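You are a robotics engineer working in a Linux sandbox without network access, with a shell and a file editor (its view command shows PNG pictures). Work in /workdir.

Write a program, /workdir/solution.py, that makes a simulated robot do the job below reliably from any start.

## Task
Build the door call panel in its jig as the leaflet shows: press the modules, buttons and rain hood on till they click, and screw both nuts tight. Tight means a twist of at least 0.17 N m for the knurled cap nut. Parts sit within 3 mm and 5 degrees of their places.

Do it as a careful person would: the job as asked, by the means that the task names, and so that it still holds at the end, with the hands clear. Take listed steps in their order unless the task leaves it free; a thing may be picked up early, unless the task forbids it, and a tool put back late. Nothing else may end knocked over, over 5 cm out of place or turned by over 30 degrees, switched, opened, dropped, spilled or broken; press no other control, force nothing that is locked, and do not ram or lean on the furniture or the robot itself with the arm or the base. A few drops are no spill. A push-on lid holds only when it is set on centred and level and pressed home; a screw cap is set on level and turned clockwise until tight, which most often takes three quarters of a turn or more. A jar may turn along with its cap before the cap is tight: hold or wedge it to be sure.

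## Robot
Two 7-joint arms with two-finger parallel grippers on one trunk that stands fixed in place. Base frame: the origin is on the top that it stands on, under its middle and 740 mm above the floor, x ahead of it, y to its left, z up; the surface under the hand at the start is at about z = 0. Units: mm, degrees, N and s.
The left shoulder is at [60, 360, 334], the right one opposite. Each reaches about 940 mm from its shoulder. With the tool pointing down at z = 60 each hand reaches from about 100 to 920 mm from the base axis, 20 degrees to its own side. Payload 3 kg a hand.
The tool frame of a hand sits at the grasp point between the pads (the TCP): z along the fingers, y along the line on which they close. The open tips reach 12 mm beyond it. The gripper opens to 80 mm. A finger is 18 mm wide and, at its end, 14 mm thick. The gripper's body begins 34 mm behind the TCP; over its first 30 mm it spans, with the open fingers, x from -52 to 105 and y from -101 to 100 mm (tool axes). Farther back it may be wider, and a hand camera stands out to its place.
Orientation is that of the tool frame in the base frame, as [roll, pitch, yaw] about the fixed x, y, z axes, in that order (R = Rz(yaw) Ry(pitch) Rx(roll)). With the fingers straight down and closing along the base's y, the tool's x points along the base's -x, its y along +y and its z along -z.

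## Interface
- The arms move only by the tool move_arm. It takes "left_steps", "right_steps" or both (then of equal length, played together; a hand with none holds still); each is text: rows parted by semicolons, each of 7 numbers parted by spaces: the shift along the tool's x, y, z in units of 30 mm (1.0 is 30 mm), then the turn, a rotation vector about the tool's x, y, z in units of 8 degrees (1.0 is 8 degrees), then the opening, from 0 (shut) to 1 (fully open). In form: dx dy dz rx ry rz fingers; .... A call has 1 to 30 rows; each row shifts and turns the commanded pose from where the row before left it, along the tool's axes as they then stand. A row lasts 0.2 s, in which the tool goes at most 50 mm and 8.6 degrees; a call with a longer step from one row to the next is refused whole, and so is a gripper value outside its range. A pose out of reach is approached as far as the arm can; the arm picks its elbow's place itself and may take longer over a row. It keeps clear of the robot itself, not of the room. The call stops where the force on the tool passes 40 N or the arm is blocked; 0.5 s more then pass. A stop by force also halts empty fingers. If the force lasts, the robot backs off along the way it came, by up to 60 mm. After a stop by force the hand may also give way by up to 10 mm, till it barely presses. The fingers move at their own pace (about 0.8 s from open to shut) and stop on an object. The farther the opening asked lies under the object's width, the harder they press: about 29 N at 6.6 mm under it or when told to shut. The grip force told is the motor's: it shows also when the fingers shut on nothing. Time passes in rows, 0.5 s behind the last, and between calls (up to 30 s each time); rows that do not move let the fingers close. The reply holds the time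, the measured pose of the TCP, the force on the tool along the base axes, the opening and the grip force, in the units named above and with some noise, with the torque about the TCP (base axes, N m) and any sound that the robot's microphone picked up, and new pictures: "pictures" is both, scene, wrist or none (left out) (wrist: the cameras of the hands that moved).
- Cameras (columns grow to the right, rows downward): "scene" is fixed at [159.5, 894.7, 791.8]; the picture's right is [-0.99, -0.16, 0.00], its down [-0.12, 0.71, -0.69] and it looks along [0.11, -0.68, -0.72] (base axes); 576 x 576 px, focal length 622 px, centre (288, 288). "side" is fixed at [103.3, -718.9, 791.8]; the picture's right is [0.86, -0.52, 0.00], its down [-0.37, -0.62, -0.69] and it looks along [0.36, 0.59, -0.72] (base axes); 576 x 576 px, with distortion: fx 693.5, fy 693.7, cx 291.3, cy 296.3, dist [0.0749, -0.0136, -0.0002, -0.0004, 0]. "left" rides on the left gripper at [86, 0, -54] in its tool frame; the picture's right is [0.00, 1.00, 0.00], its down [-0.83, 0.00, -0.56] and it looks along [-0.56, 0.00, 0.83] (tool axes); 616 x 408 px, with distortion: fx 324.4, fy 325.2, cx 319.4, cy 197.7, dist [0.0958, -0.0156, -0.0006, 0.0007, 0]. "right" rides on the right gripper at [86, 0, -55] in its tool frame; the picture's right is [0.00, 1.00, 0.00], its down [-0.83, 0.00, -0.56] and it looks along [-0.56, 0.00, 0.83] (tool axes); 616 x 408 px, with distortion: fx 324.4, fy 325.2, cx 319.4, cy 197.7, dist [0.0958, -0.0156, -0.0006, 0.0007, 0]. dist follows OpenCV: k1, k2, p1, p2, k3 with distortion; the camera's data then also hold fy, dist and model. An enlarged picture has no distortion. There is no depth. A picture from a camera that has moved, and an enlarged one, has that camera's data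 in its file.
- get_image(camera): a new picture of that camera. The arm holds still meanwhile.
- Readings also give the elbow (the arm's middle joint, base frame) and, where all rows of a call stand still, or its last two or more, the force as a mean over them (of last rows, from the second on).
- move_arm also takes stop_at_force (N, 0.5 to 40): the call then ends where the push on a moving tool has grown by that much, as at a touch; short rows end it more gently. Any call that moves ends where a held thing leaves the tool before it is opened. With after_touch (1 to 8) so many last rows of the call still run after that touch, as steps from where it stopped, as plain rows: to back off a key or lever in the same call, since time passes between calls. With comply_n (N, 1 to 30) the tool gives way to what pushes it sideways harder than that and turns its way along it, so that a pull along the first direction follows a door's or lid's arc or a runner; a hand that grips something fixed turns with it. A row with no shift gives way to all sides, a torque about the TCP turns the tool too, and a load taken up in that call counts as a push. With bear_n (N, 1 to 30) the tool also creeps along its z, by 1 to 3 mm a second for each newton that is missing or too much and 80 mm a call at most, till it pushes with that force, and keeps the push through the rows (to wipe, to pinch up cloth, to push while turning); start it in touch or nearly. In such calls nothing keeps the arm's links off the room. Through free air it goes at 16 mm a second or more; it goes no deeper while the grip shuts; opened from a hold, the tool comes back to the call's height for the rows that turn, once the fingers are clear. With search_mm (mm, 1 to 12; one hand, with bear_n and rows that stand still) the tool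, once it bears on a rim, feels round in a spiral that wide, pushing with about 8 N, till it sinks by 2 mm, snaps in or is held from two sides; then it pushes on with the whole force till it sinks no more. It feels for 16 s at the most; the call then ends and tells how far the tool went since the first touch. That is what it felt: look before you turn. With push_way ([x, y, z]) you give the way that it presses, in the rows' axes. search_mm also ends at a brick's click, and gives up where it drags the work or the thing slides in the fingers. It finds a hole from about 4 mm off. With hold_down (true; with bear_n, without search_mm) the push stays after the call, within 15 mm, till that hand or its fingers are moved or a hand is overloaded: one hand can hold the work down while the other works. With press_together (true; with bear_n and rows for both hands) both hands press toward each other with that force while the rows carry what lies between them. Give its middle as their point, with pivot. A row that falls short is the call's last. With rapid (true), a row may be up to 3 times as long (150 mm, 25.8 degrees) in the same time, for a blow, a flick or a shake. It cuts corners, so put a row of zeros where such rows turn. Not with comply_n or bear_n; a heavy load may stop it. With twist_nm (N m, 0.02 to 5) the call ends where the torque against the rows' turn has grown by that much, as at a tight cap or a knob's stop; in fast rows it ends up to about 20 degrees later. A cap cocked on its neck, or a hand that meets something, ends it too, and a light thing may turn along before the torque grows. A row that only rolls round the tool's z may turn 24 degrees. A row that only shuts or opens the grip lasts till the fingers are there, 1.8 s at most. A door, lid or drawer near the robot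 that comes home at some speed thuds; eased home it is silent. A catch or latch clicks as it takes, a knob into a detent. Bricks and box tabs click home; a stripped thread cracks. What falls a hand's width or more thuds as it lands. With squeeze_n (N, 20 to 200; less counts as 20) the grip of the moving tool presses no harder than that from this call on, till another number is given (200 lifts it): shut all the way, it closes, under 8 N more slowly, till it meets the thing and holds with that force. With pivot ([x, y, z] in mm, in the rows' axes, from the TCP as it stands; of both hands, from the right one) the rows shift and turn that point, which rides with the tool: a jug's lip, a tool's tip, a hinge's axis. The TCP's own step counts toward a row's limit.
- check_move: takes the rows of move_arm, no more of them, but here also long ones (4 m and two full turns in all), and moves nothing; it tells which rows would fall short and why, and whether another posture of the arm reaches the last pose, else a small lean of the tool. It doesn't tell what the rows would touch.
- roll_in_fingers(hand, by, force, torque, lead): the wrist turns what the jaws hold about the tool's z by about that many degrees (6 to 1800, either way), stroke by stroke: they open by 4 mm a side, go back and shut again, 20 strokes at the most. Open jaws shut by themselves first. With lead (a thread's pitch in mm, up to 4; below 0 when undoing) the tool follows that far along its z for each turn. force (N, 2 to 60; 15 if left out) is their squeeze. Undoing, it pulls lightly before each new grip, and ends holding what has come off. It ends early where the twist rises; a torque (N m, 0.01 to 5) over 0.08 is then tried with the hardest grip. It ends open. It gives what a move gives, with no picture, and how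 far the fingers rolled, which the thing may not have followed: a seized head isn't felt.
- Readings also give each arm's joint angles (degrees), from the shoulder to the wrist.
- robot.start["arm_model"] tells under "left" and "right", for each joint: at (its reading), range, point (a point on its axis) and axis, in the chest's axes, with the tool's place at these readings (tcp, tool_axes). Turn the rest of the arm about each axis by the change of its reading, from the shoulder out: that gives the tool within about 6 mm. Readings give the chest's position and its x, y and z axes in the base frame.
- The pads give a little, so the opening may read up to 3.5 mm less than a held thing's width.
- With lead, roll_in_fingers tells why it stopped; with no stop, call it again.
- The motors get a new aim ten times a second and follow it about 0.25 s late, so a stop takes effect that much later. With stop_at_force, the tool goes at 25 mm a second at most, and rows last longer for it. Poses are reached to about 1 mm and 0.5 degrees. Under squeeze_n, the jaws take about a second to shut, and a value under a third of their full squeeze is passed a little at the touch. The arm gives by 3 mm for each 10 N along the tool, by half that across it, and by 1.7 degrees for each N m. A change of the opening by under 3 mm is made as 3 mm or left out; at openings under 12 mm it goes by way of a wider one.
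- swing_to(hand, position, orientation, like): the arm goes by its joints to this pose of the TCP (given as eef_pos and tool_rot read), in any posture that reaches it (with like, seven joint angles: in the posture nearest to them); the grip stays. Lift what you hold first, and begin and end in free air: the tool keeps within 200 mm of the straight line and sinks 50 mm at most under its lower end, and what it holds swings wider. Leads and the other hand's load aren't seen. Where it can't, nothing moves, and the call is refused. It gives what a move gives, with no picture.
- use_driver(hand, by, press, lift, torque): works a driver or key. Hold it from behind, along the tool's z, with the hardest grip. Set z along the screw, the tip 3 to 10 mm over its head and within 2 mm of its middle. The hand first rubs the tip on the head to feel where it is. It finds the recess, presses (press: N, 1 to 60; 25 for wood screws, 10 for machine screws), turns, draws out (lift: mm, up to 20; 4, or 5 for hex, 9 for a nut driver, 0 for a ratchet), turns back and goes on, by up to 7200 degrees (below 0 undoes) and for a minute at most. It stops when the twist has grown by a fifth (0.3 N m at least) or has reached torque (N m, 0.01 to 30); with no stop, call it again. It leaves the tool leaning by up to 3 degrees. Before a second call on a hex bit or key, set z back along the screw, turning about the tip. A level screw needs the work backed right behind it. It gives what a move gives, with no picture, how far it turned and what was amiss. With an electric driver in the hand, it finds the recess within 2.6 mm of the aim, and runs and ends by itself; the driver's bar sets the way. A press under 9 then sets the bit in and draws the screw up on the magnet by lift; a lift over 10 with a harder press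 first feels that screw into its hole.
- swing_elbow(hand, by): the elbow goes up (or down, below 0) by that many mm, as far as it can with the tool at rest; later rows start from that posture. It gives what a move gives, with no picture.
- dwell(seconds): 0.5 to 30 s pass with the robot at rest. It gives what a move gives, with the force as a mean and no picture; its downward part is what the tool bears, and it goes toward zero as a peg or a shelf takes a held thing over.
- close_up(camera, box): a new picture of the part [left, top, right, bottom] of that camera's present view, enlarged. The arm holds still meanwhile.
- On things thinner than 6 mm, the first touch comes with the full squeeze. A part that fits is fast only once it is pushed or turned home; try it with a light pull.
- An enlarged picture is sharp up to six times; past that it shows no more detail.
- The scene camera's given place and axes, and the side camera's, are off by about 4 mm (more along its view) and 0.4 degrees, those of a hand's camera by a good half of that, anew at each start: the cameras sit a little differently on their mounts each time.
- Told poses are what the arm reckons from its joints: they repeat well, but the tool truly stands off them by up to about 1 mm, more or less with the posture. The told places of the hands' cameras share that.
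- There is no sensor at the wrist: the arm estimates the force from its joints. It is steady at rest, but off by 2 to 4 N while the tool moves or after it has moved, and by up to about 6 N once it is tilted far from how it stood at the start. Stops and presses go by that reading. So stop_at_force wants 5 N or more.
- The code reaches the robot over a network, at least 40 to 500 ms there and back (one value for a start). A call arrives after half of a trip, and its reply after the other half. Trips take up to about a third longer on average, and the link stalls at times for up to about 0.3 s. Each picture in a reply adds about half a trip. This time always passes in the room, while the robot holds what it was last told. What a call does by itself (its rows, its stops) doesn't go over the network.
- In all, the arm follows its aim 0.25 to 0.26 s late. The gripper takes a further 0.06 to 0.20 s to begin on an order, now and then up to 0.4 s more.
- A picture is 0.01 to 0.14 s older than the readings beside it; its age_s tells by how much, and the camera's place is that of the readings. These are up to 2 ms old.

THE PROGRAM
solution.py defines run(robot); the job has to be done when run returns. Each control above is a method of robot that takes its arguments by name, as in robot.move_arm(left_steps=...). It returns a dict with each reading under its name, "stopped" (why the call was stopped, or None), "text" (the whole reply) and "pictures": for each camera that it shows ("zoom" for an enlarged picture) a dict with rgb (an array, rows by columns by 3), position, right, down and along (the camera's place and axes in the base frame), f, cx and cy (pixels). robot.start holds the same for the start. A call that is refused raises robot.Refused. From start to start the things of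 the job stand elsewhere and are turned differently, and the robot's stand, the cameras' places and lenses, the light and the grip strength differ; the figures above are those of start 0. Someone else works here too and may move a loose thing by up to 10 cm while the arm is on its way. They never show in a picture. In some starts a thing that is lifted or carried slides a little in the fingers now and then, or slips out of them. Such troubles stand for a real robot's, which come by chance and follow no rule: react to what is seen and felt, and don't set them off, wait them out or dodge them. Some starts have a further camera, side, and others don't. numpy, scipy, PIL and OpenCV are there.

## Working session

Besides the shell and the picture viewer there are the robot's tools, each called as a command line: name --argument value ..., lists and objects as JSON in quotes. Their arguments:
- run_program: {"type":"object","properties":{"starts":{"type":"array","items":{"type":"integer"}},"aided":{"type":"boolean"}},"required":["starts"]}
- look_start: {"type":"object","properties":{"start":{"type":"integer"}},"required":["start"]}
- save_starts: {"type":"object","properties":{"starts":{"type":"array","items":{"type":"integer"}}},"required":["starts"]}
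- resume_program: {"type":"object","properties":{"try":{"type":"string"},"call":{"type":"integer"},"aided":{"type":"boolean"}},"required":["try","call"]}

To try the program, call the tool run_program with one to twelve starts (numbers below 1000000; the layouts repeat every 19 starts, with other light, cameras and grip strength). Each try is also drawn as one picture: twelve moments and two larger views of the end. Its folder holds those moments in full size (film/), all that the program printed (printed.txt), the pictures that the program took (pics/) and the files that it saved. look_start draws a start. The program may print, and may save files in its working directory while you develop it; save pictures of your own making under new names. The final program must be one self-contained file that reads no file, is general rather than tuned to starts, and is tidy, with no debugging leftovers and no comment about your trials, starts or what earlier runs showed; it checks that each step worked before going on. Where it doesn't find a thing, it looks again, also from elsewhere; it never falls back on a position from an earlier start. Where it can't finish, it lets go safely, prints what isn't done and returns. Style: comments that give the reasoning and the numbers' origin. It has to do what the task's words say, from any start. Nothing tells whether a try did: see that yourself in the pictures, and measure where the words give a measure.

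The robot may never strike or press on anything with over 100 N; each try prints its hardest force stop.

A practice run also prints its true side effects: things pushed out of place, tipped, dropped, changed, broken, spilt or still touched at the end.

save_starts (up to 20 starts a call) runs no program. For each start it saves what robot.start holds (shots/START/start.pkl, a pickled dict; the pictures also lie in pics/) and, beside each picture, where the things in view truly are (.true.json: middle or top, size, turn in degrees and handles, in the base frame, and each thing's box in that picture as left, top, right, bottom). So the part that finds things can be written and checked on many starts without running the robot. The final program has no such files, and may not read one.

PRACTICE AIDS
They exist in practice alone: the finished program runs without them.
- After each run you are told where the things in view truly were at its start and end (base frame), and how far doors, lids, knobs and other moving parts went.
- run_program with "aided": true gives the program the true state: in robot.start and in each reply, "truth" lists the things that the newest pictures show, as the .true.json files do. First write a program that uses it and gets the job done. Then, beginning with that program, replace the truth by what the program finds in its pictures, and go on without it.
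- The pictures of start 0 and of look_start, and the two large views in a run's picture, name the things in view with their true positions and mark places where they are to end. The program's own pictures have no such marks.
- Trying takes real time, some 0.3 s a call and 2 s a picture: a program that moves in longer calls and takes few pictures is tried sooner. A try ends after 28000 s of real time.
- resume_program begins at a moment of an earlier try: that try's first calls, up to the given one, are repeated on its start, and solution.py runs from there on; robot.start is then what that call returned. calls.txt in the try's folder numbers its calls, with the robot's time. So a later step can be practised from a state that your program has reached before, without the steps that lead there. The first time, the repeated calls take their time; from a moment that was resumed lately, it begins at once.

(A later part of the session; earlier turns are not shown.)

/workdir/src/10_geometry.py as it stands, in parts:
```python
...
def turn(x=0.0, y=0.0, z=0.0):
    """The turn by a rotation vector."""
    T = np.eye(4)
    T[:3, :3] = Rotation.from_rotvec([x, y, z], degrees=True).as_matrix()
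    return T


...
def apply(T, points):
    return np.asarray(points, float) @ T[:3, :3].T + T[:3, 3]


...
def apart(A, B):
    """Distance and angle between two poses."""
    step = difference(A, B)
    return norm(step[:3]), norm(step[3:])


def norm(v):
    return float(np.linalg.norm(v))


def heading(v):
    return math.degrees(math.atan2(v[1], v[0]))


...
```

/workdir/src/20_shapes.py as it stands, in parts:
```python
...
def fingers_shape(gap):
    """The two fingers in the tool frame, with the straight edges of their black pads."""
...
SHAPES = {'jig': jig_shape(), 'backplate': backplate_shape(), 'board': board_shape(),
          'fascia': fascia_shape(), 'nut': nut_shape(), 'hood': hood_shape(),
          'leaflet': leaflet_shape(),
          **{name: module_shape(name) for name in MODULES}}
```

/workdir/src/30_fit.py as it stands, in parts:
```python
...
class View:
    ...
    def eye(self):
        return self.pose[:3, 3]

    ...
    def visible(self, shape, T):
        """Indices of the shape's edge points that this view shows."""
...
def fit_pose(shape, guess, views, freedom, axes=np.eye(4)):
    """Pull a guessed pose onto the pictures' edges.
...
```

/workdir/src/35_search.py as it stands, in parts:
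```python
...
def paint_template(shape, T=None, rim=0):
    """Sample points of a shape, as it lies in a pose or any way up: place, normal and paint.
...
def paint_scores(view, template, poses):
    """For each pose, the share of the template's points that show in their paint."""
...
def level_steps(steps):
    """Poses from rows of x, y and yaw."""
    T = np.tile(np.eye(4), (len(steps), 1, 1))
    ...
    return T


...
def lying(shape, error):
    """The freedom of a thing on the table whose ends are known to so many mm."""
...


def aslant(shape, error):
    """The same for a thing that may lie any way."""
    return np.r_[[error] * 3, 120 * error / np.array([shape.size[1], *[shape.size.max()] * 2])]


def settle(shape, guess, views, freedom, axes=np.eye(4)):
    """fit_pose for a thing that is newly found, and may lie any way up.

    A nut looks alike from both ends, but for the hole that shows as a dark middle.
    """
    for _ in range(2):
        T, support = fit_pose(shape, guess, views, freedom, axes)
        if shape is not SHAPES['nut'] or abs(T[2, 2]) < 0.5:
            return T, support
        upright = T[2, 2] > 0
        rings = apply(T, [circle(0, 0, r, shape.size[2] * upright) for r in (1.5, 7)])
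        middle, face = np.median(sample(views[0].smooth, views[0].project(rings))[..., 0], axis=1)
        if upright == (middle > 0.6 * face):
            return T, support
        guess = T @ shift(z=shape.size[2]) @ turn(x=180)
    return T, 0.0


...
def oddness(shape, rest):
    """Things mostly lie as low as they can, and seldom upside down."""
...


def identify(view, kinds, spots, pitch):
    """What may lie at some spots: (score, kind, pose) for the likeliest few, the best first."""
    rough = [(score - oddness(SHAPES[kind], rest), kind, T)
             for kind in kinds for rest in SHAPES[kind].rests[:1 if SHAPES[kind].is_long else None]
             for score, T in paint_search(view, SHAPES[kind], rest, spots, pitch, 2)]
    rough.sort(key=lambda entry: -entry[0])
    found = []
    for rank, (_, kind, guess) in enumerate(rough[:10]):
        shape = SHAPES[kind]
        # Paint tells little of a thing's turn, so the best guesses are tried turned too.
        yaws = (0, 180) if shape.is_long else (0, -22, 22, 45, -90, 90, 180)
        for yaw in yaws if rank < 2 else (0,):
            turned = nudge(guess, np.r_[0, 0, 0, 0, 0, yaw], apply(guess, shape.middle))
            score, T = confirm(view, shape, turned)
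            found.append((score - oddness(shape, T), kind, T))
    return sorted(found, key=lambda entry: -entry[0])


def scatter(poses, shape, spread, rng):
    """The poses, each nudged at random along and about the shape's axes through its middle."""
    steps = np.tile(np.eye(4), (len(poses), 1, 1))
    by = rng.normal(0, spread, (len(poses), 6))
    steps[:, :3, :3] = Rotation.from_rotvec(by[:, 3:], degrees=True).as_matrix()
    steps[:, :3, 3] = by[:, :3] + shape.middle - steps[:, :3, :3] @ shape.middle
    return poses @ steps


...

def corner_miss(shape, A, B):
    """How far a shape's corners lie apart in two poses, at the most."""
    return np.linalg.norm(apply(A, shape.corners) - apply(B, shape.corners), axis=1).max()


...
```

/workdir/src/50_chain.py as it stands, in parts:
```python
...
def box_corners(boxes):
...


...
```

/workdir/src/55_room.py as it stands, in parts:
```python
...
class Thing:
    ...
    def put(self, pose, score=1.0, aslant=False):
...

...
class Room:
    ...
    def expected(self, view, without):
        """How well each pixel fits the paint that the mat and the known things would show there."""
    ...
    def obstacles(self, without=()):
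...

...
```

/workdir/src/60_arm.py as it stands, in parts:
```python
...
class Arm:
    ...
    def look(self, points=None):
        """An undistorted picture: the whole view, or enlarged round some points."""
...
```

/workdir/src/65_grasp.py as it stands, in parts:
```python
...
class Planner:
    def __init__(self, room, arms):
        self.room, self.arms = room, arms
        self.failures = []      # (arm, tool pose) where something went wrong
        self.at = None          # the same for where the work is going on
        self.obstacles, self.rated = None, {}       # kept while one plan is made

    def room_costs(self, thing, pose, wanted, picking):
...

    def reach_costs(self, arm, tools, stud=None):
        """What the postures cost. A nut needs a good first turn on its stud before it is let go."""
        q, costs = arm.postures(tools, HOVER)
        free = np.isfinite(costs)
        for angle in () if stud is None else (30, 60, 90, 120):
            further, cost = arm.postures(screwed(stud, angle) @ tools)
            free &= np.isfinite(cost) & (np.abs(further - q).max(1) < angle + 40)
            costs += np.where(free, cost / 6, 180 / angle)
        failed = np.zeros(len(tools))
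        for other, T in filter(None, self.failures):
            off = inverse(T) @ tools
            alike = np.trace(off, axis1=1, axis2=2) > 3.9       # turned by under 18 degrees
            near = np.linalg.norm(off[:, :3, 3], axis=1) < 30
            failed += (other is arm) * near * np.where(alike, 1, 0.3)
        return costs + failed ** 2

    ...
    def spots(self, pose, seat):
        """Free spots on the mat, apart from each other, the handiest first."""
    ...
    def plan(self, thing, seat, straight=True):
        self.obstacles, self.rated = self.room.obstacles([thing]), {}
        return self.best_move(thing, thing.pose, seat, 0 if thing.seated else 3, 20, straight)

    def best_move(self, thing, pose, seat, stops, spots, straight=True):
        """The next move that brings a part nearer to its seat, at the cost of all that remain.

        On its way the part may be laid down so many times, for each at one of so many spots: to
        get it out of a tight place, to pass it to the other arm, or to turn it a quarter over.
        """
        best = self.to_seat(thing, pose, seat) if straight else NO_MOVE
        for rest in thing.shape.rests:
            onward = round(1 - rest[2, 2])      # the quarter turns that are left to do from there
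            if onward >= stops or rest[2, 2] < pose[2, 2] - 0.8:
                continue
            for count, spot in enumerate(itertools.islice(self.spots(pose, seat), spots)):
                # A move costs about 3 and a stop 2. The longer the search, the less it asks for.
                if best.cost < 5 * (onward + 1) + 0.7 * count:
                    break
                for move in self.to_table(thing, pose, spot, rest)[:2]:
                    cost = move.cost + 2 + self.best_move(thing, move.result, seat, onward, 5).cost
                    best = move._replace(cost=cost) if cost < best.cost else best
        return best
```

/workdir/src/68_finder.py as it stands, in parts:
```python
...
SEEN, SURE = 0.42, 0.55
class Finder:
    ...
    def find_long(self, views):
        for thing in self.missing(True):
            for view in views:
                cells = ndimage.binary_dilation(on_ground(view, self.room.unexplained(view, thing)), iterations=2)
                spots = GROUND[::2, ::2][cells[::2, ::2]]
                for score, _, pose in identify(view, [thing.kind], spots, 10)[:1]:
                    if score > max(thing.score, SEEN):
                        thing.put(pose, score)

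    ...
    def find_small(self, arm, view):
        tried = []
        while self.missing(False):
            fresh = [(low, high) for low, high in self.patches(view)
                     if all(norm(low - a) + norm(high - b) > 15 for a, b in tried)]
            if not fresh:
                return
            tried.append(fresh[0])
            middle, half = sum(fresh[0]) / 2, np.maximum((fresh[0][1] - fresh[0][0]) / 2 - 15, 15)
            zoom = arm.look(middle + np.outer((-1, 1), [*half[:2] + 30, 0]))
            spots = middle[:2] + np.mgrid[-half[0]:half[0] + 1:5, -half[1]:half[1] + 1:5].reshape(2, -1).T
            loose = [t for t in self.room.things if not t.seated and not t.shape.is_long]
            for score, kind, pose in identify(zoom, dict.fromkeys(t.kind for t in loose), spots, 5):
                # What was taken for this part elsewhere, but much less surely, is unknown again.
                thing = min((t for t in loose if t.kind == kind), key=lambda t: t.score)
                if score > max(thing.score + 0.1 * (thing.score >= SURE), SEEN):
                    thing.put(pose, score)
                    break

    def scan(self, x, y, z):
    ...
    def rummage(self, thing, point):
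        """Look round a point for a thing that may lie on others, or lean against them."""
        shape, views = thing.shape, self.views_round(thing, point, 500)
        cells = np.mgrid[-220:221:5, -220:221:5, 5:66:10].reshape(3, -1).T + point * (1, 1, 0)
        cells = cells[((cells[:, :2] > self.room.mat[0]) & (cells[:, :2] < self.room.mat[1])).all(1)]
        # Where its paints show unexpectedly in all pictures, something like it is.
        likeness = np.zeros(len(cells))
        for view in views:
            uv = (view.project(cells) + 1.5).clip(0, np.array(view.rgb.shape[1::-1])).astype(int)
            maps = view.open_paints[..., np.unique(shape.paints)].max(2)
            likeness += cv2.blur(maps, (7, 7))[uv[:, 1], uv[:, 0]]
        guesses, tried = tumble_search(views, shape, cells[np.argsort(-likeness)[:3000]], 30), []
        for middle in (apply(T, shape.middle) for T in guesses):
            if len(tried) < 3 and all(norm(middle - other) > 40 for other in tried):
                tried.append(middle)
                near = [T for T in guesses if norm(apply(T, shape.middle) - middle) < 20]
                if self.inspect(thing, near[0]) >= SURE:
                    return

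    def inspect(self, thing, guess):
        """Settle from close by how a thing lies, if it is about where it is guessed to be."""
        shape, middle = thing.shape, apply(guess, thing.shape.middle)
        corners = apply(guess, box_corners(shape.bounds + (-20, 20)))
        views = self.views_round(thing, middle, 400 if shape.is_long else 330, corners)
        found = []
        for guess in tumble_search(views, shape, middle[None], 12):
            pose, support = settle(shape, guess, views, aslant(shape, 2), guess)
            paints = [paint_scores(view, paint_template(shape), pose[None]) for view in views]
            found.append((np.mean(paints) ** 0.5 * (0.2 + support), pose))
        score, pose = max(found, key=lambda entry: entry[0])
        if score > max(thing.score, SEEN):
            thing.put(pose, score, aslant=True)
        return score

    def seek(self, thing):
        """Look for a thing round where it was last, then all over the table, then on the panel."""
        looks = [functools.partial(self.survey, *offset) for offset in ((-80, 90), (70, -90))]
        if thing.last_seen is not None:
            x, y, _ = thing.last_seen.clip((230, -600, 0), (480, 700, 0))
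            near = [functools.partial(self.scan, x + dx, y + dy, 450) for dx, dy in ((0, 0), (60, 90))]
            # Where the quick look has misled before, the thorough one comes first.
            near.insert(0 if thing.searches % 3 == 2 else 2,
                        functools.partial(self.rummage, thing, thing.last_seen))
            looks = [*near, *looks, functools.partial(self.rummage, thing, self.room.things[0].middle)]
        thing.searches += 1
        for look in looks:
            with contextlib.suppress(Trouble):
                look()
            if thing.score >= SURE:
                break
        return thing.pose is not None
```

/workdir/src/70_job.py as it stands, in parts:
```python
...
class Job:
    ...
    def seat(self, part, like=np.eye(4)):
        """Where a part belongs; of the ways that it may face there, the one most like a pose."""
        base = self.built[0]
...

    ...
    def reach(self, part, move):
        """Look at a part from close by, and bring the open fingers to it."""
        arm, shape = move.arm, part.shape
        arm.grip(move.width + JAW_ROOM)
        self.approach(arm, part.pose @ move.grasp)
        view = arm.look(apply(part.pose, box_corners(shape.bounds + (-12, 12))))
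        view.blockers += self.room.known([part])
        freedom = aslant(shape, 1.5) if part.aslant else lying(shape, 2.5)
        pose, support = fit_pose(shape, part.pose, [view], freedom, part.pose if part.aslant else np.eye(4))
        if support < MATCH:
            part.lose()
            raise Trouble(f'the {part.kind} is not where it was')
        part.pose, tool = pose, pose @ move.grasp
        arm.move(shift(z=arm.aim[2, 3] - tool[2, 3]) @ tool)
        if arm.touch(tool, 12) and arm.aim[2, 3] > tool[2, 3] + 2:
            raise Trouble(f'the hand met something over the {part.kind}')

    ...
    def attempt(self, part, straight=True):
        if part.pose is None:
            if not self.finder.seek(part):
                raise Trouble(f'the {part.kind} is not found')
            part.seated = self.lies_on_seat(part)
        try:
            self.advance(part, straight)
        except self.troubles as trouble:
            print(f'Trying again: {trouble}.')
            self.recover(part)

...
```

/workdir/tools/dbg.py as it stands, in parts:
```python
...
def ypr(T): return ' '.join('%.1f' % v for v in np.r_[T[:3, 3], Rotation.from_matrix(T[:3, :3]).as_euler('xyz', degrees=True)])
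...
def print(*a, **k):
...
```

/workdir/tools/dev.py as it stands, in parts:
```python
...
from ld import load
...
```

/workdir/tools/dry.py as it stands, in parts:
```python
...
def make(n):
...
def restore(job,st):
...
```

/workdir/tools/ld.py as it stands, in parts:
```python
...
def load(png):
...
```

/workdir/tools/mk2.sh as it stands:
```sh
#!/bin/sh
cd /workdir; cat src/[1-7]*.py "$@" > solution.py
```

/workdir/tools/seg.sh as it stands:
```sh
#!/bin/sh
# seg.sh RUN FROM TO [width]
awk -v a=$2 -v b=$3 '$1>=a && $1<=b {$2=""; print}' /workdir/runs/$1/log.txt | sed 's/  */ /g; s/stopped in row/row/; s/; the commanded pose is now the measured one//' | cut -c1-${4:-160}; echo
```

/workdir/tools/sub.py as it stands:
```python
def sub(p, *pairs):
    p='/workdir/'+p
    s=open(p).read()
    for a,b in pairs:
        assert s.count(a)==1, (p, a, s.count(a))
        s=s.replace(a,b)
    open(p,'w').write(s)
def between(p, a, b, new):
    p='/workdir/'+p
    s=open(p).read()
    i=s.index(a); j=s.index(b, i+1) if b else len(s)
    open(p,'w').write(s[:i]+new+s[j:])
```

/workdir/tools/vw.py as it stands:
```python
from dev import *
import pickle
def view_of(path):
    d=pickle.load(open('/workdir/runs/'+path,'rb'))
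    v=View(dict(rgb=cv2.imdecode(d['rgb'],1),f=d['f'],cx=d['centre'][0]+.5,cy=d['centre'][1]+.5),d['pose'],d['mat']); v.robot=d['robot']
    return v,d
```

View /tmp/m.png

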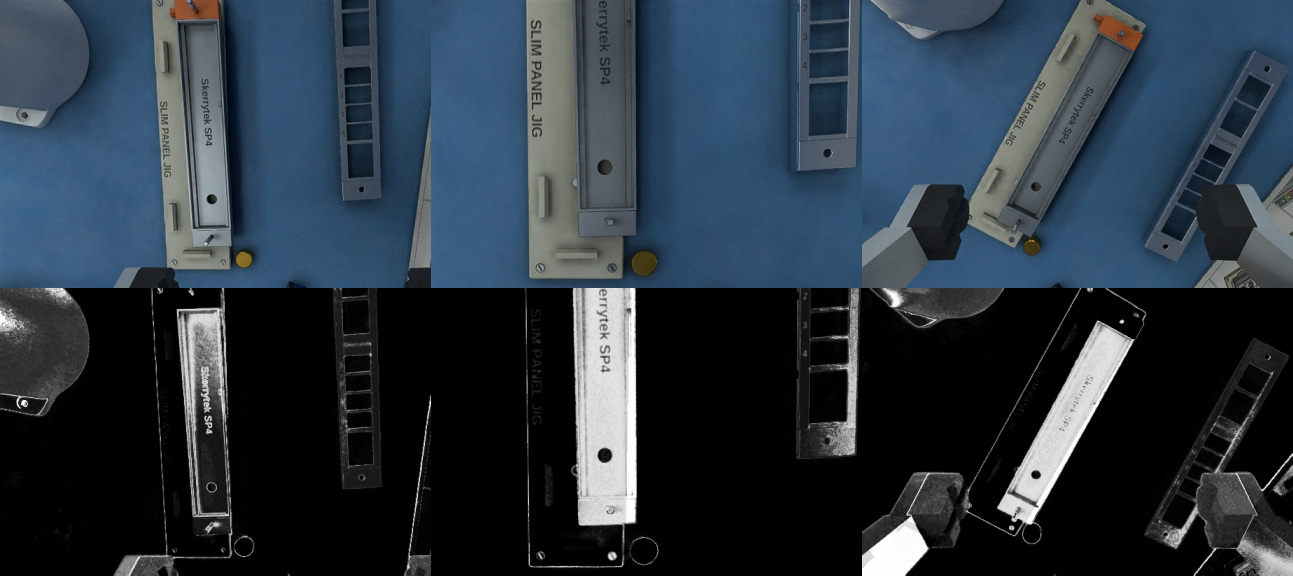

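```bash
cd /workdir/tools; cat > /tmp/e.py <<'EOF'
from sub import *
between('src/35_search.py','def aslant(','def settle(','''def aslant(shape, pose, error):
    """The freedom of a thing that may lie any way, and its axes. From above, heights show least."""
    roll, swing = 120 * error / shape.size[1], 120 * error / shape.size.max()
    return [error, error, 2 * error, roll, 2 * swing, swing], turn(z=heading(pose[:3, 0]))


''')
between('src/35_search.py','def scatter(','def corner_miss(','''def scatter(poses, shape, error, rng):
    """The poses, each shifted and turned at random by about so many mm."""
    steps = np.tile(np.eye(4), (len(poses), 1, 1))
    by, about = rng.normal(0, error, (2, len(poses), 3))
    about *= 120 / np.array([shape.size[1], *[shape.size.max()] * 2])
    steps[:, :3, :3] = Rotation.from_rotvec(about, degrees=True).as_matrix()
    steps[:, :3, 3] = by + shape.middle - steps[:, :3, :3] @ shape.middle
    return poses @ steps


def tumble_search(views, shape, rest, middles, count):
    """The best few poses of a shape that lies more or less on one face, near one of some points.

    Of many random poses the best ones breed, each apart from the others, in ever smaller steps.
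    """
    rng, template = np.random.default_rng(0), paint_template(shape)

    def rate(poses):
        lowest = (poses[:, 2, :3] @ box_corners(shape.bounds).T).min(1) + poses[:, 2, 3]
        scores = np.mean([paint_scores(view, template, poses) for view in views], axis=0)
        # Nothing lies below the table, and what leans by over 45 degrees is on another face.
        return scores + 0.02 * np.minimum(lowest + 2, 0) - (poses[:, 2, :3] @ rest[2, :3] < 0.7)

    poses = level_steps(np.c_[np.zeros((40000, 2)), rng.uniform(0, 360, 40000)]) @ rest
    poses[:, :3, 3] = rng.choice(middles, len(poses)) - poses[:, :3, :3] @ shape.middle
    poses = scatter(poses, shape, 4, rng)
    poses = poses[np.argsort(-rate(poses))[:120]]
    for error in (6, 5, 4, 3, 2, 2, 1, 1):
        tried = scatter(np.tile(poses, (40, 1, 1)), shape, error, rng)
        tried[:len(poses)] = poses
        scores = rate(tried).reshape(40, -1)
        poses = tried.reshape(40, -1, 4, 4)[scores.argmax(0), np.arange(len(poses))]
    kept = []
    for score, T in sorted(zip(scores.max(0), poses), key=lambda entry: -entry[0]):
        if all(corner_miss(shape, T @ S, U) > 6 for _, U in kept for S in shape.symmetries):
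            kept.append((score, T))
        if len(kept) == count:
            break
    return kept


''')
sub('src/35_search.py',('''def identify(view, kinds, spots, pitch):
    """What may lie at some spots: (score, kind, pose) for the likeliest few, the best first."""
    rough = [(score - oddness(SHAPES[kind], rest), kind, T)
''','''def identify(view, kinds, spots, pitch):
    """What may lie at some spots: (score, kind, pose) for the likeliest few, the best first.

    kinds: for each kind that is sought, a handicap that comes off its scores.
    """
    rough = [(score - oddness(SHAPES[kind], rest) - kinds[kind], kind, T)
'''),("found.append((score - oddness(shape, T), kind, T))","found.append((score - oddness(shape, T) - kinds[kind], kind, T))"))
sub('src/68_finder.py',("identify(view, [thing.kind], spots, 10)","identify(view, {thing.kind: 0}, spots, 10)"),
('''            loose = [t for t in self.room.things if not t.seated and not t.shape.is_long]
            for score, kind, pose in identify(zoom, dict.fromkeys(t.kind for t in loose), spots, 5):
                # What was taken for this part elsewhere, but much less surely, is unknown again.
                thing = min((t for t in loose if t.kind == kind), key=lambda t: t.score)
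                if score > max(thing.score + 0.1 * (thing.score >= SURE), SEEN):
                    thing.put(pose, score)
                    break
''','''            # Of two nuts, the less sure one is sought. A part that was surely seen elsewhere has to
            # match much better here; upside down, the buttons all look alike.
            loose = {t.kind: t for t in sorted(self.room.things, key=lambda t: -t.score)
                     if not t.seated and not t.shape.is_long}
            kinds = {kind: 0.1 * (thing.score >= SURE) for kind, thing in loose.items()}
            for score, kind, pose in identify(zoom, kinds, spots, 5):
                if score > max(loose[kind].score, SEEN):
                    loose[kind].put(pose, score)
                    break
'''),
('''        guesses, tried = tumble_search(views, shape, cells[np.argsort(-likeness)[:3000]], 30), []
        for middle in (apply(T, shape.middle) for T in guesses):
            if len(tried) < 3 and all(norm(middle - other) > 40 for other in tried):
                tried.append(middle)
                near = [T for T in guesses if norm(apply(T, shape.middle) - middle) < 20]
                if self.inspect(thing, near[0]) >= SURE:
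                    return
''','''        cells, tried = cells[np.argsort(-likeness)[:3000]], []
        guesses = [guess for rest in shape.rests for guess in tumble_search(views, shape, rest, cells, 15)]
        for _, guess in sorted(guesses, key=lambda entry: -entry[0]):
            middle = apply(guess, shape.middle)
            if len(tried) < 3 and all(norm(middle - other) > 40 for other in tried):
                tried.append(middle)
                if self.inspect(thing, guess) >= SURE:
                    return
'''),
('''400 if shape.is_long else 330, corners)
        found = []
        for guess in tumble_search(views, shape, middle[None], 12):
            pose, support = settle(shape, guess, views, aslant(shape, 2), guess)
            paints = [paint_scores(view, paint_template(shape), pose[None]) for view in views]
            found.append((np.mean(paints) ** 0.5 * (0.2 + support), pose))
''','''470 if shape.is_long else 330, corners)
        found = []
        # By paint alone a narrow face fits within a wide one, so the edges have to tell them apart.
        for rest in shape.rests:
            for _, guess in tumble_search(views, shape, rest, middle[None], 6):
                pose, support = settle(shape, guess, views, *aslant(shape, guess, 2.5))
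                paints = [paint_scores(view, paint_template(shape), pose[None]) for view in views]
                found.append((np.mean(paints) ** 0.5 * (0.2 + support), pose))
'''))
sub('src/70_job.py',('''        freedom = aslant(shape, 1.5) if part.aslant else lying(shape, 2.5)
        pose, support = fit_pose(shape, part.pose, [view], freedom, part.pose if part.aslant else np.eye(4))
''','''        freedom = aslant(shape, part.pose, 1) if part.aslant else [lying(shape, 2.5)]
        pose, support = fit_pose(shape, part.pose, [view], *freedom)
'''),("        if part.pose is None:\n            return False\n        return box_distance","        if part.pose is None or part.seated:\n            return False\n        return box_distance"))
EOF
python3 - < /tmp/e.py; grep -n "def heading" -A3 ../src/10_geometry.py
cat >> vw.py <<'EOF'
def views(run,call):
    out=[]
    for f in sorted(glob.glob('/workdir/runs/%s/v%04d_round*'%(run,call))):
        v,d=view_of(run+'/'+os.path.basename(f))
        v.blockers=[(fingers_shape(80),d['tool'])]
        room=Room([]); room.known=lambda w,d=d:[(SHAPES[k],T) for k,T in d['known']]
        v.raw=v.paints
        v.paints=v.paints*(1-0.6*room.expected(v,None)[...,None]); out.append(v)
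    return out,d
def insp(vs,sh,middle):
    found=[]
    for rest in sh.rests:
        for s0,g in tumble_search(vs,sh,rest,middle[None],6):
            T,s=settle(sh,g,vs,*aslant(sh,g,2.5))
            p=np.mean([paint_scores(v,paint_template(sh),T[None]) for v in vs])
            found.append((p**.5*(.2+s),p,s,T,g))
    return sorted(found,key=lambda e:-e[0])
EOF
cat > /tmp/t.py <<'EOF'
from vw import *
import time
sh=SHAPES['backplate']
for call in (178,309,335,344,1059,1662):
    vs,d=views('040_start3013',call); t=time.time()
    f=insp(vs,sh,d['point']); print(call,len(vs),'%.1fs'%(time.time()-t))
    for e in f[:3]: print('   %.2f p%.2f s%.2f'%e[:3],ypr(e[3]),ypr(e[4]))
EOF
OMP_NUM_THREADS=1 python3 - < /tmp/t.py
```

```text
68:def heading(v):
69-    return math.degrees(math.atan2(v[1], v[0]))
70-
71-
178 3 2.9s
   0.66 p0.56 s0.69 [275.67, 263.86, 37.02, -171.29, 0.04, -88.5] [274.36, 270.1, 46.91, -174.42, -1.2, -88.75]
   0.64 p0.55 s0.66 [275.36, 272.76, 36.98, -170.75, -0.31, -88.53] [274.32, 271.67, 48.42, -176.14, 2.27, -88.83]
   0.62 p0.54 s0.64 [275.76, 272.72, 34.59, -171.11, -2.1, -88.8] [273.67, 273.2, 51.74, -169.16, -1.02, -89.9]
309 3 3.0s
   0.68 p0.60 s0.68 [276.72, 261.83, 32.19, -174.26, -0.06, -88.48] [274.6, 267.44, 45.65, -175.17, -0.13, -88.88]
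   0.61 p0.53 s0.64 [277.56, 272.23, 57.42, -179.53, -0.46, -88.4] [273.49, 273.21, 51.98, -173.77, -1.75, -89.74]
   0.60 p0.56 s0.61 [270.37, 260.32, 41.81, -139.84, 0.03, -88.48] [270.73, 259.82, 48.33, -141.32, -0.68, -88.89]
335 3 3.9s
   0.68 p0.60 s0.67 [276.64, 261.89, 32.01, -174.47, -0.24, -88.53] [276.27, 260.88, 43.18, -178.48, 0.63, -89.23]
   0.65 p0.57 s0.66 [276.43, 262.17, 33.39, -179.95, -0.39, -88.5] [274.64, 267.17, 46.33, -178.85, 0.84, -89.07]
   0.61 p0.55 s0.63 [275.25, 272.83, 37.53, -170.55, -0.2, -88.48] [273.91, 273.55, 44.97, -171.18, 0.28, -89.32]
344 3 3.9s
   0.64 p0.60 s0.62 [278.45, 261.9, 14.34, 9.94, -0.49, -88.49] [277.44, 261.56, 23.03, 21.69, 2.69, -88.2]
   0.63 p0.59 s0.62 [278.48, 261.05, 14.32, 9.99, -0.46, -88.52] [276.81, 261.47, 18.33, 19.82, 4.7, -88.41]
   0.63 p0.59 s0.62 [278.45, 261.7, 14.11, 9.87, -0.55, -88.51] [278.73, 262.13, 13.74, 23.19, -2.21, -88.19]
1059 3 3.8s
   0.63 p0.58 s0.62 [278.91, 265.76, 15.69, 9.81, -0.35, -88.46] [278.63, 264.89, 25.21, 18.82, 0.63, -87.98]
   0.63 p0.58 s0.62 [278.9, 265.75, 15.82, 9.91, -0.27, -88.45] [279.0, 264.92, 23.42, 23.87, -0.48, -87.97]
   0.63 p0.58 s0.62 [278.93, 265.13, 15.61, 9.79, -0.02, -88.45] [277.71, 264.69, 21.68, 9.48, 6.65, -88.83]
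1662 3 3.8s
   0.66 p0.63 s0.64 [282.48, 273.41, 17.77, 1.28, 0.05, -87.88] [281.67, 273.54, 17.92, 10.1, 1.26, -86.55]
   0.65 p0.63 s0.62 [282.66, 273.41, 17.8, 2.01, 0.03, -87.86] [280.78, 272.68, 15.02, 3.2, -0.56, -86.6]
   0.65 p0.63 s0.62 [282.7, 273.41, 17.86, 2.12, 0.1, -87.88] [281.71, 274.24, 18.7, 8.54, -1.26, -86.36]
```

```bash
cd /workdir/tools; cat > /tmp/e.py <<'EOF'
from sub import *
sub('src/35_search.py',("rng, template = np.random.default_rng(0), paint_template(shape)","rng, template = np.random.default_rng(0), paint_template(shape, rest, 4)"))
sub('tools/vw.py',("        v.paints=v.paints*(1-0.6*room.expected(v,None)[...,None]); out.append(v)","        e=room.expected(v,None)[...,None]; v.paints=np.dstack([np.maximum(e,v.paints[...,:1]),v.paints[...,1:]*(1-0.6*e)]); out.append(v)"),
("p=np.mean([paint_scores(v,paint_template(sh),T[None]) for v in vs])\n            found.append((p**.5*(.2+s),p,s,T,g))","p=np.mean([paint_scores(v,paint_template(sh,rest,4),T[None]) for v in vs])\n            found.append((p**.5*(.2+s),p,s,T,g,sum(len(v.visible(sh,T)) for v in vs)))"))
EOF
python3 - < /tmp/e.py
cat > /tmp/t.py <<'EOF'
from vw import *
import time
sh=SHAPES['backplate']
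for call in (178,309,335,344,1059,1662):
    vs,d=views('040_start3013',call); t=time.time()
    f=insp(vs,sh,d['point']); print(call,len(vs),'%.1fs'%(time.time()-t))
    seen=set()
    for e in f:
        k=int(np.argmax([e[3][2,:3]@r[2,:3] for r in sh.rests]))
        if k not in seen: seen.add(k); print('   %.2f p%.2f s%.2f'%e[:3],e[5],ypr(e[3]),ypr(e[4]))
EOF
OMP_NUM_THREADS=1 python3 - < /tmp/t.py
```

```text
178 3 4.9s
   0.67 p0.69 s0.61 1222 [270.6, 254.89, 40.95, 140.32, -0.2, 91.5] [266.08, 253.32, 54.31, 133.11, 1.55, 92.93]
   0.59 p0.65 s0.53 1196 [263.23, 253.58, 55.65, 111.75, -0.08, 91.45] [260.66, 252.79, 56.6, 117.0, 4.75, 92.58]
   0.59 p0.72 s0.50 3869 [274.45, 262.24, 9.79, -29.54, -0.02, -88.43] [273.61, 263.02, 21.55, -45.81, -0.82, -87.85]
   0.56 p0.73 s0.46 3423 [274.92, 262.58, 26.26, -47.44, -0.13, -88.58] [271.31, 259.25, 23.08, -56.44, 0.77, -91.25]
309 3 4.9s
   0.62 p0.69 s0.54 1188 [273.04, 262.99, 54.71, -141.74, -0.74, -88.41] [270.04, 264.65, 55.68, -135.33, -2.23, -88.54]
   0.59 p0.72 s0.50 3896 [274.72, 261.65, 11.39, -29.52, 0.24, -88.51] [271.8, 261.36, 24.32, -52.16, 2.43, -90.13]
   0.57 p0.64 s0.51 1203 [263.15, 256.06, 56.68, 111.51, 0.58, 91.65] [261.98, 254.28, 56.85, 122.61, 5.16, 93.17]
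   0.56 p0.74 s0.45 3463 [275.15, 261.22, 25.91, -46.74, 1.13, -88.4] [272.01, 260.25, 28.19, -61.66, 3.17, -90.93]
335 3 4.9s
   0.68 p0.71 s0.60 1250 [270.53, 252.19, 41.53, 139.79, -0.02, 91.53] [266.56, 251.01, 47.42, 132.59, 1.07, 91.54]
   0.59 p0.72 s0.50 3895 [274.73, 261.05, 11.19, -29.32, 0.28, -88.53] [273.07, 261.84, 22.82, -48.55, 2.48, -91.27]
   0.58 p0.66 s0.51 1224 [263.13, 252.28, 56.4, 111.38, 0.44, 91.59] [261.97, 252.67, 56.18, 122.1, 4.71, 93.6]
   0.55 p0.73 s0.44 3460 [274.88, 262.35, 27.16, -47.16, -0.17, -88.52] [272.53, 260.64, 27.98, -53.41, 1.92, -88.97]
344 3 4.7s
   0.63 p0.71 s0.55 1181 [286.37, 257.24, 51.77, 126.5, -0.07, -88.5] [287.21, 252.31, 51.83, 135.32, 1.66, -85.48]
   0.59 p0.67 s0.53 1229 [281.45, 248.3, 47.29, 143.73, -0.38, -88.5] [287.03, 248.15, 58.83, 135.28, -1.27, -90.11]
   0.53 p0.64 s0.46 3742 [271.89, 260.61, 28.51, -28.9, -2.42, -88.75] [269.93, 258.71, 32.61, -44.18, -5.41, -88.99]
   0.52 p0.63 s0.46 2812 [278.01, 262.25, 38.61, -69.81, 5.71, 90.95] [278.54, 262.66, 45.84, -70.08, 7.64, 90.06]
1059 3 4.9s
   0.60 p0.66 s0.54 1247 [281.87, 254.41, 49.36, 142.9, -0.23, -88.43] [284.06, 252.01, 55.85, 143.72, -3.42, -89.36]
   0.59 p0.65 s0.52 1264 [285.25, 245.86, 43.02, -128.87, 0.5, 91.64] [285.76, 250.71, 48.97, -134.47, -1.22, 93.56]
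   0.57 p0.65 s0.51 3771 [271.78, 266.68, 32.32, -28.57, 0.09, -88.48] [271.85, 264.92, 35.51, -36.28, 1.02, -89.3]
   0.55 p0.68 s0.47 1238 [283.07, 250.59, 63.26, 131.09, -0.16, -88.48] [285.94, 249.64, 65.19, 136.51, -0.66, -89.7]
1662 3 5.0s
   0.62 p0.68 s0.55 1209 [279.87, 272.79, 46.0, -145.54, 0.63, -88.01] [276.29, 271.75, 49.05, -135.0, 1.45, -88.42]
   0.61 p0.64 s0.57 3848 [281.59, 273.49, 17.65, -14.38, -0.27, -87.97] [278.71, 275.47, 27.39, -31.12, -3.33, -88.31]
   0.57 p0.72 s0.47 1270 [291.67, 252.13, 53.33, 130.16, 0.5, -87.99] [289.79, 255.31, 54.87, 135.11, -1.63, -88.73]
   0.56 p0.74 s0.45 3441 [279.92, 272.88, 34.72, -48.07, -0.11, -87.98] [277.58, 274.81, 30.32, -45.06, -1.61, -88.97]
```

```bash
cd /workdir/tools; cat > /tmp/e.py <<'EOF'
from sub import *
sub('src/35_search.py',("rng, template = np.random.default_rng(0), paint_template(shape, rest, 4)","rng, template = np.random.default_rng(0), paint_template(shape)"),
('''def tumble_search(views, shape, rest, middles, count):
    """The best few poses of a shape that lies more or less on one face, near one of some points.
''','''def tumble_search(views, shape, rest, lean, middles, count):
    """The best few poses of a shape near one of some points, leaning off a rest by so many degrees.
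'''),
('''        # Nothing lies below the table, and what leans by over 45 degrees is on another face.
        return scores + 0.02 * np.minimum(lowest + 2, 0) - (poses[:, 2, :3] @ rest[2, :3] < 0.7)
''','''        leans = np.degrees(np.arccos((poses[:, 2, :3] @ rest[2, :3]).clip(-1, 1)))
        return scores - 0.02 * (np.maximum(-2 - lowest, 0) + np.maximum(leans - lean, 0))
'''))
between('tools/vw.py','def insp(',None,'''def insp(vs,sh,middle):
    found=[]
    for rest in sh.rests:
      for lean in (5,20,50):
        for s0,g in tumble_search(vs,sh,rest,lean,middle[None],3):
            T,s=settle(sh,g,vs,*aslant(sh,g,2.5))
            p=np.mean([paint_scores(v,paint_template(sh),T[None]) for v in vs])
            found.append([0,p,s,T,g,sum(len(v.visible(sh,T)) for v in vs)])
    most=max(e[5] for e in found)
    for e in found: e[0]=e[1]**.5*(.2+e[2]*(e[5]/most)**.2)
    return sorted(map(tuple,found),key=lambda e:-e[0])
''')
sub('tools/vw.py',("e=room.expected(v,None)[...,None]; v.paints=np.dstack([np.maximum(e,v.paints[...,:1]),v.paints[...,1:]*(1-0.6*e)]); out.append(v)","v.paints=v.paints*(1-0.6*room.expected(v,None)[...,None]); out.append(v)"))
EOF
python3 - < /tmp/e.py
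OMP_NUM_THREADS=1 python3 - < /tmp/t.py
```

```text
178 3 8.7s
   0.66 p0.61 s0.65 3745 [276.49, 261.9, 17.86, 0.82, 0.2, -88.46] [276.33, 262.17, 21.5, 1.71, 2.0, -87.9]
   0.60 p0.62 s0.70 1213 [277.92, 261.92, 29.5, 172.53, -0.36, -88.52] [276.74, 260.4, 42.49, 179.97, 0.51, -88.94]
   0.44 p0.62 s0.37 3326 [269.99, 261.17, 23.47, -57.35, 4.04, -89.53] [264.6, 259.57, 34.48, -82.52, 4.94, -90.93]
   0.44 p0.54 s0.50 1208 [297.31, 249.05, 57.75, 98.4, 0.32, -88.56] [300.1, 247.35, 52.53, 100.23, 5.34, -86.46]
309 3 8.7s
   0.64 p0.59 s0.64 3861 [276.52, 261.86, 18.24, 0.98, -0.22, -88.41] [276.25, 262.19, 21.12, 2.26, -1.51, -88.15]
   0.56 p0.60 s0.68 1005 [276.72, 261.83, 32.19, -174.26, -0.06, -88.48] [274.6, 267.44, 45.65, -175.17, -0.13, -88.88]
   0.43 p0.57 s0.46 1214 [296.28, 247.72, 52.59, 103.01, 8.63, -87.25] [300.01, 249.54, 49.17, 100.67, 6.47, -85.99]
   0.42 p0.57 s0.42 1862 [254.62, 259.9, 35.01, -89.51, 1.7, -89.04] [260.68, 260.53, 31.48, -88.61, 3.27, -91.16]
335 3 8.6s
   0.65 p0.59 s0.64 3829 [276.51, 261.76, 17.62, 0.55, -0.05, -88.49] [276.73, 261.8, 14.19, 2.53, -3.31, -88.18]
   0.56 p0.60 s0.67 1012 [276.64, 261.88, 32.0, -174.39, -0.23, -88.53] [275.62, 260.56, 43.53, 179.91, 0.96, -88.45]
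   0.45 p0.62 s0.39 3329 [270.04, 260.15, 23.31, -57.41, 2.78, -89.32] [265.28, 259.85, 36.42, -83.24, 5.68, -91.54]
   0.42 p0.56 s0.46 1217 [296.93, 251.17, 46.41, 102.7, 0.01, -88.5] [301.43, 250.74, 47.41, 99.78, 1.01, -86.54]
344 3 8.6s
   0.63 p0.60 s0.62 3684 [278.45, 261.9, 14.34, 9.94, -0.49, -88.49] [277.44, 261.56, 23.03, 21.69, 2.69, -88.2]
   0.51 p0.52 s0.64 1101 [275.01, 235.7, 40.98, 174.59, 0.53, 91.45] [277.49, 234.87, 46.32, 178.7, 1.9, 91.0]
   0.48 p0.58 s0.48 2492 [275.79, 259.95, 52.45, 74.71, -0.2, -88.55] [274.69, 259.01, 54.38, 77.49, 0.85, -89.29]
   0.44 p0.51 s0.53 1262 [286.95, 234.9, 43.95, -123.09, 0.45, 91.47] [289.18, 233.6, 49.19, -121.49, 1.98, 89.77]
1059 3 8.1s
   0.63 p0.59 s0.62 3762 [278.94, 265.08, 15.59, 9.91, -0.07, -88.45] [277.06, 265.77, 19.58, 18.49, 4.74, -88.31]
   0.48 p0.55 s0.49 2514 [276.12, 264.18, 53.83, 74.95, -0.18, -88.52] [274.67, 259.46, 60.97, 77.05, -3.33, -89.62]
   0.47 p0.52 s0.58 1065 [276.82, 256.81, 56.0, -174.38, -0.58, -88.43] [278.16, 255.97, 58.64, 178.78, -0.52, -86.29]
   0.43 p0.46 s0.54 1252 [286.93, 251.58, 45.14, -123.16, 0.18, 91.56] [288.61, 250.78, 54.48, -121.63, -1.94, 89.76]
1662 3 8.2s
   0.68 p0.63 s0.66 3891 [282.34, 273.36, 17.32, -0.2, -0.06, -87.91] [280.76, 274.56, 14.27, 2.6, -0.18, -86.58]
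   0.52 p0.58 s0.61 1218 [282.42, 273.39, 33.58, 179.92, 0.14, -87.86] [281.87, 271.48, 46.26, -173.97, 0.64, -87.9]
   0.47 p0.61 s0.51 1202 [301.52, 274.36, 36.85, 109.91, -0.14, -87.94] [305.15, 272.12, 34.26, 100.54, 1.77, -87.7]
   0.45 p0.63 s0.38 3314 [275.52, 273.98, 21.59, -57.3, 1.81, -88.38] [269.65, 270.89, 30.17, -83.26, 3.13, -90.11]
```

```bash
cd /workdir/tools; cat > /tmp/e.py <<'EOF'
from sub import *
between('src/68_finder.py','''        found = []
        # By paint alone''','''    def seek(''','''        # By paint alone a narrow face fits within a wide one, so the edges tell the leans apart.
        rows = []
        for rest, lean in itertools.product(shape.rests, (5, 20, 50)):
            for _, guess in tumble_search(views, shape, rest, lean, middle[None], 3):
                pose, support = settle(shape, guess, views, *aslant(shape, guess, 2.5))
                paint = np.mean([paint_scores(view, paint_template(shape), pose[None]) for view in views])
                rows.append((pose, paint, support, sum(len(view.visible(shape, pose)) for view in views)))
        poses, paints, supports, counts = map(np.array, zip(*rows))
        # A face that shows few edges finds them all more easily.
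        scores = paints ** 0.5 * (0.2 + supports * (counts / max(counts.max(), 1)) ** 0.2)
        if scores.max() > max(thing.score, SEEN):
            thing.put(poses[scores.argmax()], scores.max(), aslant=True)
        return scores.max()

''')
sub('src/68_finder.py',("tumble_search(views, shape, rest, cells, 15)","tumble_search(views, shape, rest, 50, cells, 15)"),
('''                look()
            if thing.score >= SURE:
''','''                look()
                if SEEN < thing.score < SURE and not thing.aslant:
                    self.inspect(thing, thing.pose)
            if thing.score >= SURE:
'''))
EOF
python3 - < /tmp/e.py; cd ..; python3 tools/res.py 038_start3013:141:lose:one 038_start3010:765:lose:one 038_start3015:1296:one 038_start3006:980:one 038_start3019:890:one 037_start2008:476:lose:one >/dev/null; sed -i 's/for i, v in enumerate(_S\[.round.\]\[:2\])/for i, v in enumerate(_S["round"][:1])/' tools/dbg.py; grep -n "_S\[.round" tools/dbg.py | cut -c1-100
```

```text
99:    for i, v in enumerate(_S["round"][:1]): _save(v, [(thing.shape, guess if thing.pose is None e
101:    _S['round'] = r
```

resume_program --try "037_start2008" --call 476 --aided true

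```text
start 2008: the program ran to its end; ended at 1034 s after 200 calls; force stops 1, the hardest at 46 N; side effects: none; picture: runs/043_start2008/film.png
truly, at the start (base frame, mm): panel backplate middle [309.0, 254.0, 21.0], turned -90.0 degrees; long bus board middle [252.0, 504.0, 9.0], turned -172.0 degrees; panel fascia middle [393.0, 213.0, 10.0], turned -87.0 degrees; camera module middle [271.0, -162.0, 13.0], turned -72.0 degrees; speaker module middle [286.0, -98.0, 13.0], turned -179.0 degrees; red flat button middle [322.0, -229.0, 9.0], turned -152.0 degrees; yellow flat button middle [489.0, -200.0, 9.0], turned 63.0 degrees; green flat button middle [242.0, -36.0, 9.0], turned 94.0 degrees; blue flat button middle [307.0, 14.0, 9.0], turned -26.0 degrees; reader module middle [439.0, -278.0, 13.0], turned 25.0 degrees; knurled cap nut middle [218.0, -174.0, 7.0], turned -149.0 degrees; knurled cap nut middle [524.0, -66.0, 7.0], turned -148.0 degrees; rain hood middle [369.0, -143.0, 17.0], turned -88.0 degrees; leaflet middle [605.0, 205.0, 133.0], turned -91.0 degrees; sealed screw tub middle [646.0, -300.0, 32.0], turned -86.0 degrees; wire reel middle [636.0, -410.0, 24.0], turned -83.0 degrees
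truly, at the end (base frame, mm): panel backplate middle [206.0, 201.0, 31.0], turned -90.0 degrees; long bus board middle [206.0, 201.0, 29.0], turned -90.0 degrees; panel fascia middle [393.0, 213.0, 10.0], turned -87.0 degrees; camera module middle [205.0, 299.0, 35.0], turned -90.0 degrees; speaker module middle [205.0, 261.0, 35.0], turned 90.0 degrees; red flat button middle [206.0, 209.0, 35.0], turned -90.0 degrees; yellow flat button middle [489.0, -200.0, 9.0], turned 63.0 degrees; green flat button middle [242.0, -36.0, 9.0], turned 94.0 degrees; blue flat button middle [307.0, 14.0, 9.0], turned -26.0 degrees; reader module middle [439.0, -278.0, 13.0], turned 25.0 degrees; knurled cap nut middle [218.0, -174.0, 7.0], turned -149.0 degrees; knurled cap nut middle [524.0, -66.0, 7.0], turned -148.0 degrees; rain hood middle [369.0, -143.0, 17.0], turned -88.0 degrees; leaflet middle [606.0, 205.0, 133.0], turned -91.0 degrees
```

resume_program --try "038_start3010" --call 765 --aided true

```text
start 3010: the simulator could not run this start; take another
```

```bash
cd /workdir; ls runs | tail -4; tools/seg.sh 043_start2008 0 9999 150 | grep "PLAN\|TROUBLE\|identify\|END\|inspect"; ls runs/044_start3010 | head; cat runs/044_start3010/printed.txt 2>/dev/null | tail; tail -3 runs/044_start3010/log.txt
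```

```text
041_start3010
042_start2008
043_start2008
044_start3010
500 identify 49 0.87 red 467.5 124.5 25.0 180.0 -0.0 148.1 | 0.77 green
500 PLAN red cpu 13 left cost 10.5 w 30 lean 0/0 G 0.0 0.0 6.0 0.0 -0.0 0.0 -> 410.0 -20.0 25.0 180.0 0.0 30.0
522 PLAN red cpu 21 left cost 8.3 w 18 lean -30/45 G 0.0 3.8 5.2 0.0 -30.0 90.0 -> 403.8 -30.8 15.0 90.0 0.0 150.0
546 PLAN red cpu 23 right cost 4.4 w 18 lean -30/45 G 0.0 9.8 17.4 -180.0 -60.0 -90.0 -> 410.0 -20.0 0.0 0.0 0.0 0.0
585 PLAN red cpu 25 right cost 0.4 w 30 lean 0/0 G -0.0 0.0 21.5 180.0 0.0 180.0 -> seat
601 TROUBLE the red slipped out of the fingers
626 identify 49 0.79 red 288.4 150.9 0.0 0.0 -0.0 -170.7 | 0.33 hood
626 PLAN red cpu 28 right cost 0.5 w 30 lean 0/0 G -0.0 0.0 21.5 180.0 0.0 0.0 -> seat
674 END (one)
log.txt
mounts.txt
o0770_id_nut.jpg
pics
printed.txt
solution.py
state_0770.pkl
v0770_id.pkl
 770 1324.8   identify 49 0.80 nut 400.8 33.7 13.1 180.0 -0.0 -32.3 | 0.30 hood
 770 1324.8 PLAN nut cpu 5981 right cost 21.8 w 23 lean 45/-30 G -6.2 0.0 -4.2 0.0 45.0 0.0 -> 486.8 34.4 11.5 -60.0 90.0 0.0
```

```bash
cd /workdir/tools; cat > /tmp/e.py <<'EOF'
from sub import *
sub('src/65_grasp.py',('''    def reach_costs(self, arm, tools, stud=None):
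        """What the postures cost.''','''    def reach_costs(self, arm, tools, stud=None):
        """posture_costs, worked out once only for each pose."""
        known = self.rated.setdefault((arm, stud is None), {})
        keys = [T.tobytes() for T in tools.round(2) + 0.0]
        fresh = {key: T for key, T in zip(keys, tools) if key not in known}
        if fresh:
            known.update(zip(fresh, self.posture_costs(arm, np.array([*fresh.values()]), stud)))
        return np.array([known[key] for key in keys])

    def posture_costs(self, arm, tools, stud):
        """What the postures cost.'''),
('''        self.obstacles, self.rated = None, {}       # kept while one plan is made
''','''        self.obstacles, self.rated, self.effort = None, {}, 0       # kept while one plan is made
'''),
("self.obstacles, self.rated = self.room.obstacles([thing]), {}","self.obstacles, self.rated, self.effort = self.room.obstacles([thing]), {}, 0"),
('''            for count, spot in enumerate(itertools.islice(self.spots(pose, seat), spots)):
                # A move costs about 3 and a stop 2. The longer the search, the less it asks for.
                if best.cost < 5 * (onward + 1) + 0.7 * count:
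                    break
''','''            for spot in itertools.islice(self.spots(pose, seat), spots):
                # A move costs about 3 and a stop 2. The longer the search, the less it asks for.
                if best.cost < 5 * (onward + 1) + 0.7 * self.effort or self.effort > 100:
                    break
                self.effort += 1
'''))
EOF
python3 - < /tmp/e.py; cat > /tmp/t.py <<'EOF'
from dry import *
import cProfile,pstats
r,job=make(3010); restore(job,pickle.load(open('/workdir/runs/044_start3010/state_0770.pkl','rb')))
t=next(p for p in job.parts if not p.fitted)
pr=cProfile.Profile(); pr.enable()
m=job.planner.plan(t,job.seat(t))
pr.disable(); print(m.cost,m.arm.name,lean(t.pose@m.grasp),lean(m.target@m.grasp),ypr(m.grasp),ypr(m.result),job.planner.effort)
pstats.Stats(pr).sort_stats('cumtime').print_stats(12)
EOF
OMP_NUM_THREADS=1 timeout 560 python3 - < /tmp/t.py | cut -c1-150 | grep -v "^$"
```

```text
22.1946965385851 right 45 -30 [-6.24, 0.0, -4.24, 0.0, 45.0, 0.0] [415.63, 36.75, 11.5, -150.0, 90.0, 0.0] 23
         1080001 function calls (1079995 primitive calls) in 4.887 seconds
   Ordered by: cumulative time
   List reduced from 247 to 12 due to restriction <12>
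   ncalls  tottime  percall  cumtime  percall filename:lineno(function)
        1    0.000    0.000    4.885    4.885 /workdir/src/65_grasp.py:193(plan)
      7/1    0.001    0.000    4.884    4.884 /workdir/src/65_grasp.py:197(best_move)
       30    0.111    0.004    4.618    0.154 /workdir/src/65_grasp.py:115(moves)
        7    0.000    0.000    3.769    0.538 /workdir/src/65_grasp.py:143(to_seat)
      426    0.012    0.000    3.226    0.008 /workdir/src/65_grasp.py:73(room_costs)
      203    0.081    0.000    3.219    0.016 /workdir/src/55_room.py:119(box_gaps)
    16860    1.570    0.000    2.332    0.000 /workdir/src/55_room.py:125(within)
    89419    1.235    0.000    1.235    0.000 {method 'reduce' of 'numpy.ufunc' objects}
       26    0.003    0.000    1.127    0.043 /workdir/src/65_grasp.py:90(reach_costs)
       14    0.001    0.000    1.123    0.080 /workdir/src/65_grasp.py:99(posture_costs)
       22    0.007    0.000    1.122    0.051 /workdir/src/60_arm.py:137(postures)
       23    0.006    0.000    0.927    0.040 /workdir/src/65_grasp.py:172(to_table)<sys>:0: UserWarning: Gimbal lock detected. Setting third angle to zero since it is not possible to uniquely determine all angles.
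```

```bash
cd /workdir; python3 tools/res.py 038_start3013:141:lose:one 038_start3010:765:lose:one 038_start3015:1296:one 038_start3006:980:one 038_start3019:890:one >/dev/null
```

```text
(no output)
```

resume_program --try "038_start3010" --call 765 --aided true

```text
start 3010: the program ran to its end; ended at 1772 s after 255 calls; force stops 0; side effects: none; picture: runs/045_start3010/film.png
truly, at the start (base frame, mm): panel backplate middle [354.0, 300.0, 21.0], turned -96.0 degrees; long bus board middle [246.0, 691.0, 9.0], turned -9.0 degrees; panel fascia middle [447.0, 261.0, 10.0], turned -93.0 degrees; camera module middle [386.0, -52.0, 13.0], turned 78.0 degrees; speaker module middle [532.0, 88.0, 13.0], turned -166.0 degrees; red flat button middle [305.0, -99.0, 9.0], turned 58.0 degrees; yellow flat button middle [108.0, -218.0, 9.0], turned 135.0 degrees; green flat button middle [294.0, -31.0, 9.0], turned -50.0 degrees; blue flat button middle [132.0, 108.0, 9.0], turned 66.0 degrees; reader module middle [395.0, 7.0, 13.0], turned 73.0 degrees; knurled cap nut middle [199.0, 131.0, 7.0], turned -62.0 degrees; knurled cap nut middle [645.0, 70.0, 7.0], turned 42.0 degrees; rain hood middle [367.0, -230.0, 17.0], turned -63.0 degrees; leaflet middle [641.0, 348.0, 133.0], turned -79.0 degrees; sealed screw tub middle [696.0, -250.0, 32.0], turned -86.0 degrees; wire reel middle [686.0, -360.0, 24.0], turned -83.0 degrees
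truly, at the end (base frame, mm): panel backplate middle [257.0, 250.0, 31.0], turned -90.0 degrees; long bus board middle [257.0, 250.0, 29.0], turned -90.0 degrees; panel fascia middle [257.0, 250.0, 36.0], turned -90.0 degrees; camera module middle [257.0, 348.0, 35.0], turned 91.0 degrees; speaker module middle [257.0, 310.0, 35.0], turned -90.0 degrees; red flat button middle [257.0, 258.0, 35.0], turned 90.0 degrees; yellow flat button middle [257.0, 236.0, 35.0], turned -90.0 degrees; green flat button middle [257.0, 214.0, 35.0], turned -91.0 degrees; blue flat button middle [257.0, 192.0, 35.0], turned -90.0 degrees; reader module middle [257.0, 157.0, 35.0], turned 90.0 degrees; knurled cap nut middle [257.0, 379.0, 52.0], turned 99.0 degrees; knurled cap nut middle [645.0, 70.0, 7.0], turned 42.0 degrees; rain hood middle [367.0, -230.0, 17.0], turned -63.0 degrees; leaflet middle [641.0, 348.0, 133.0], turned -79.0 degrees
```

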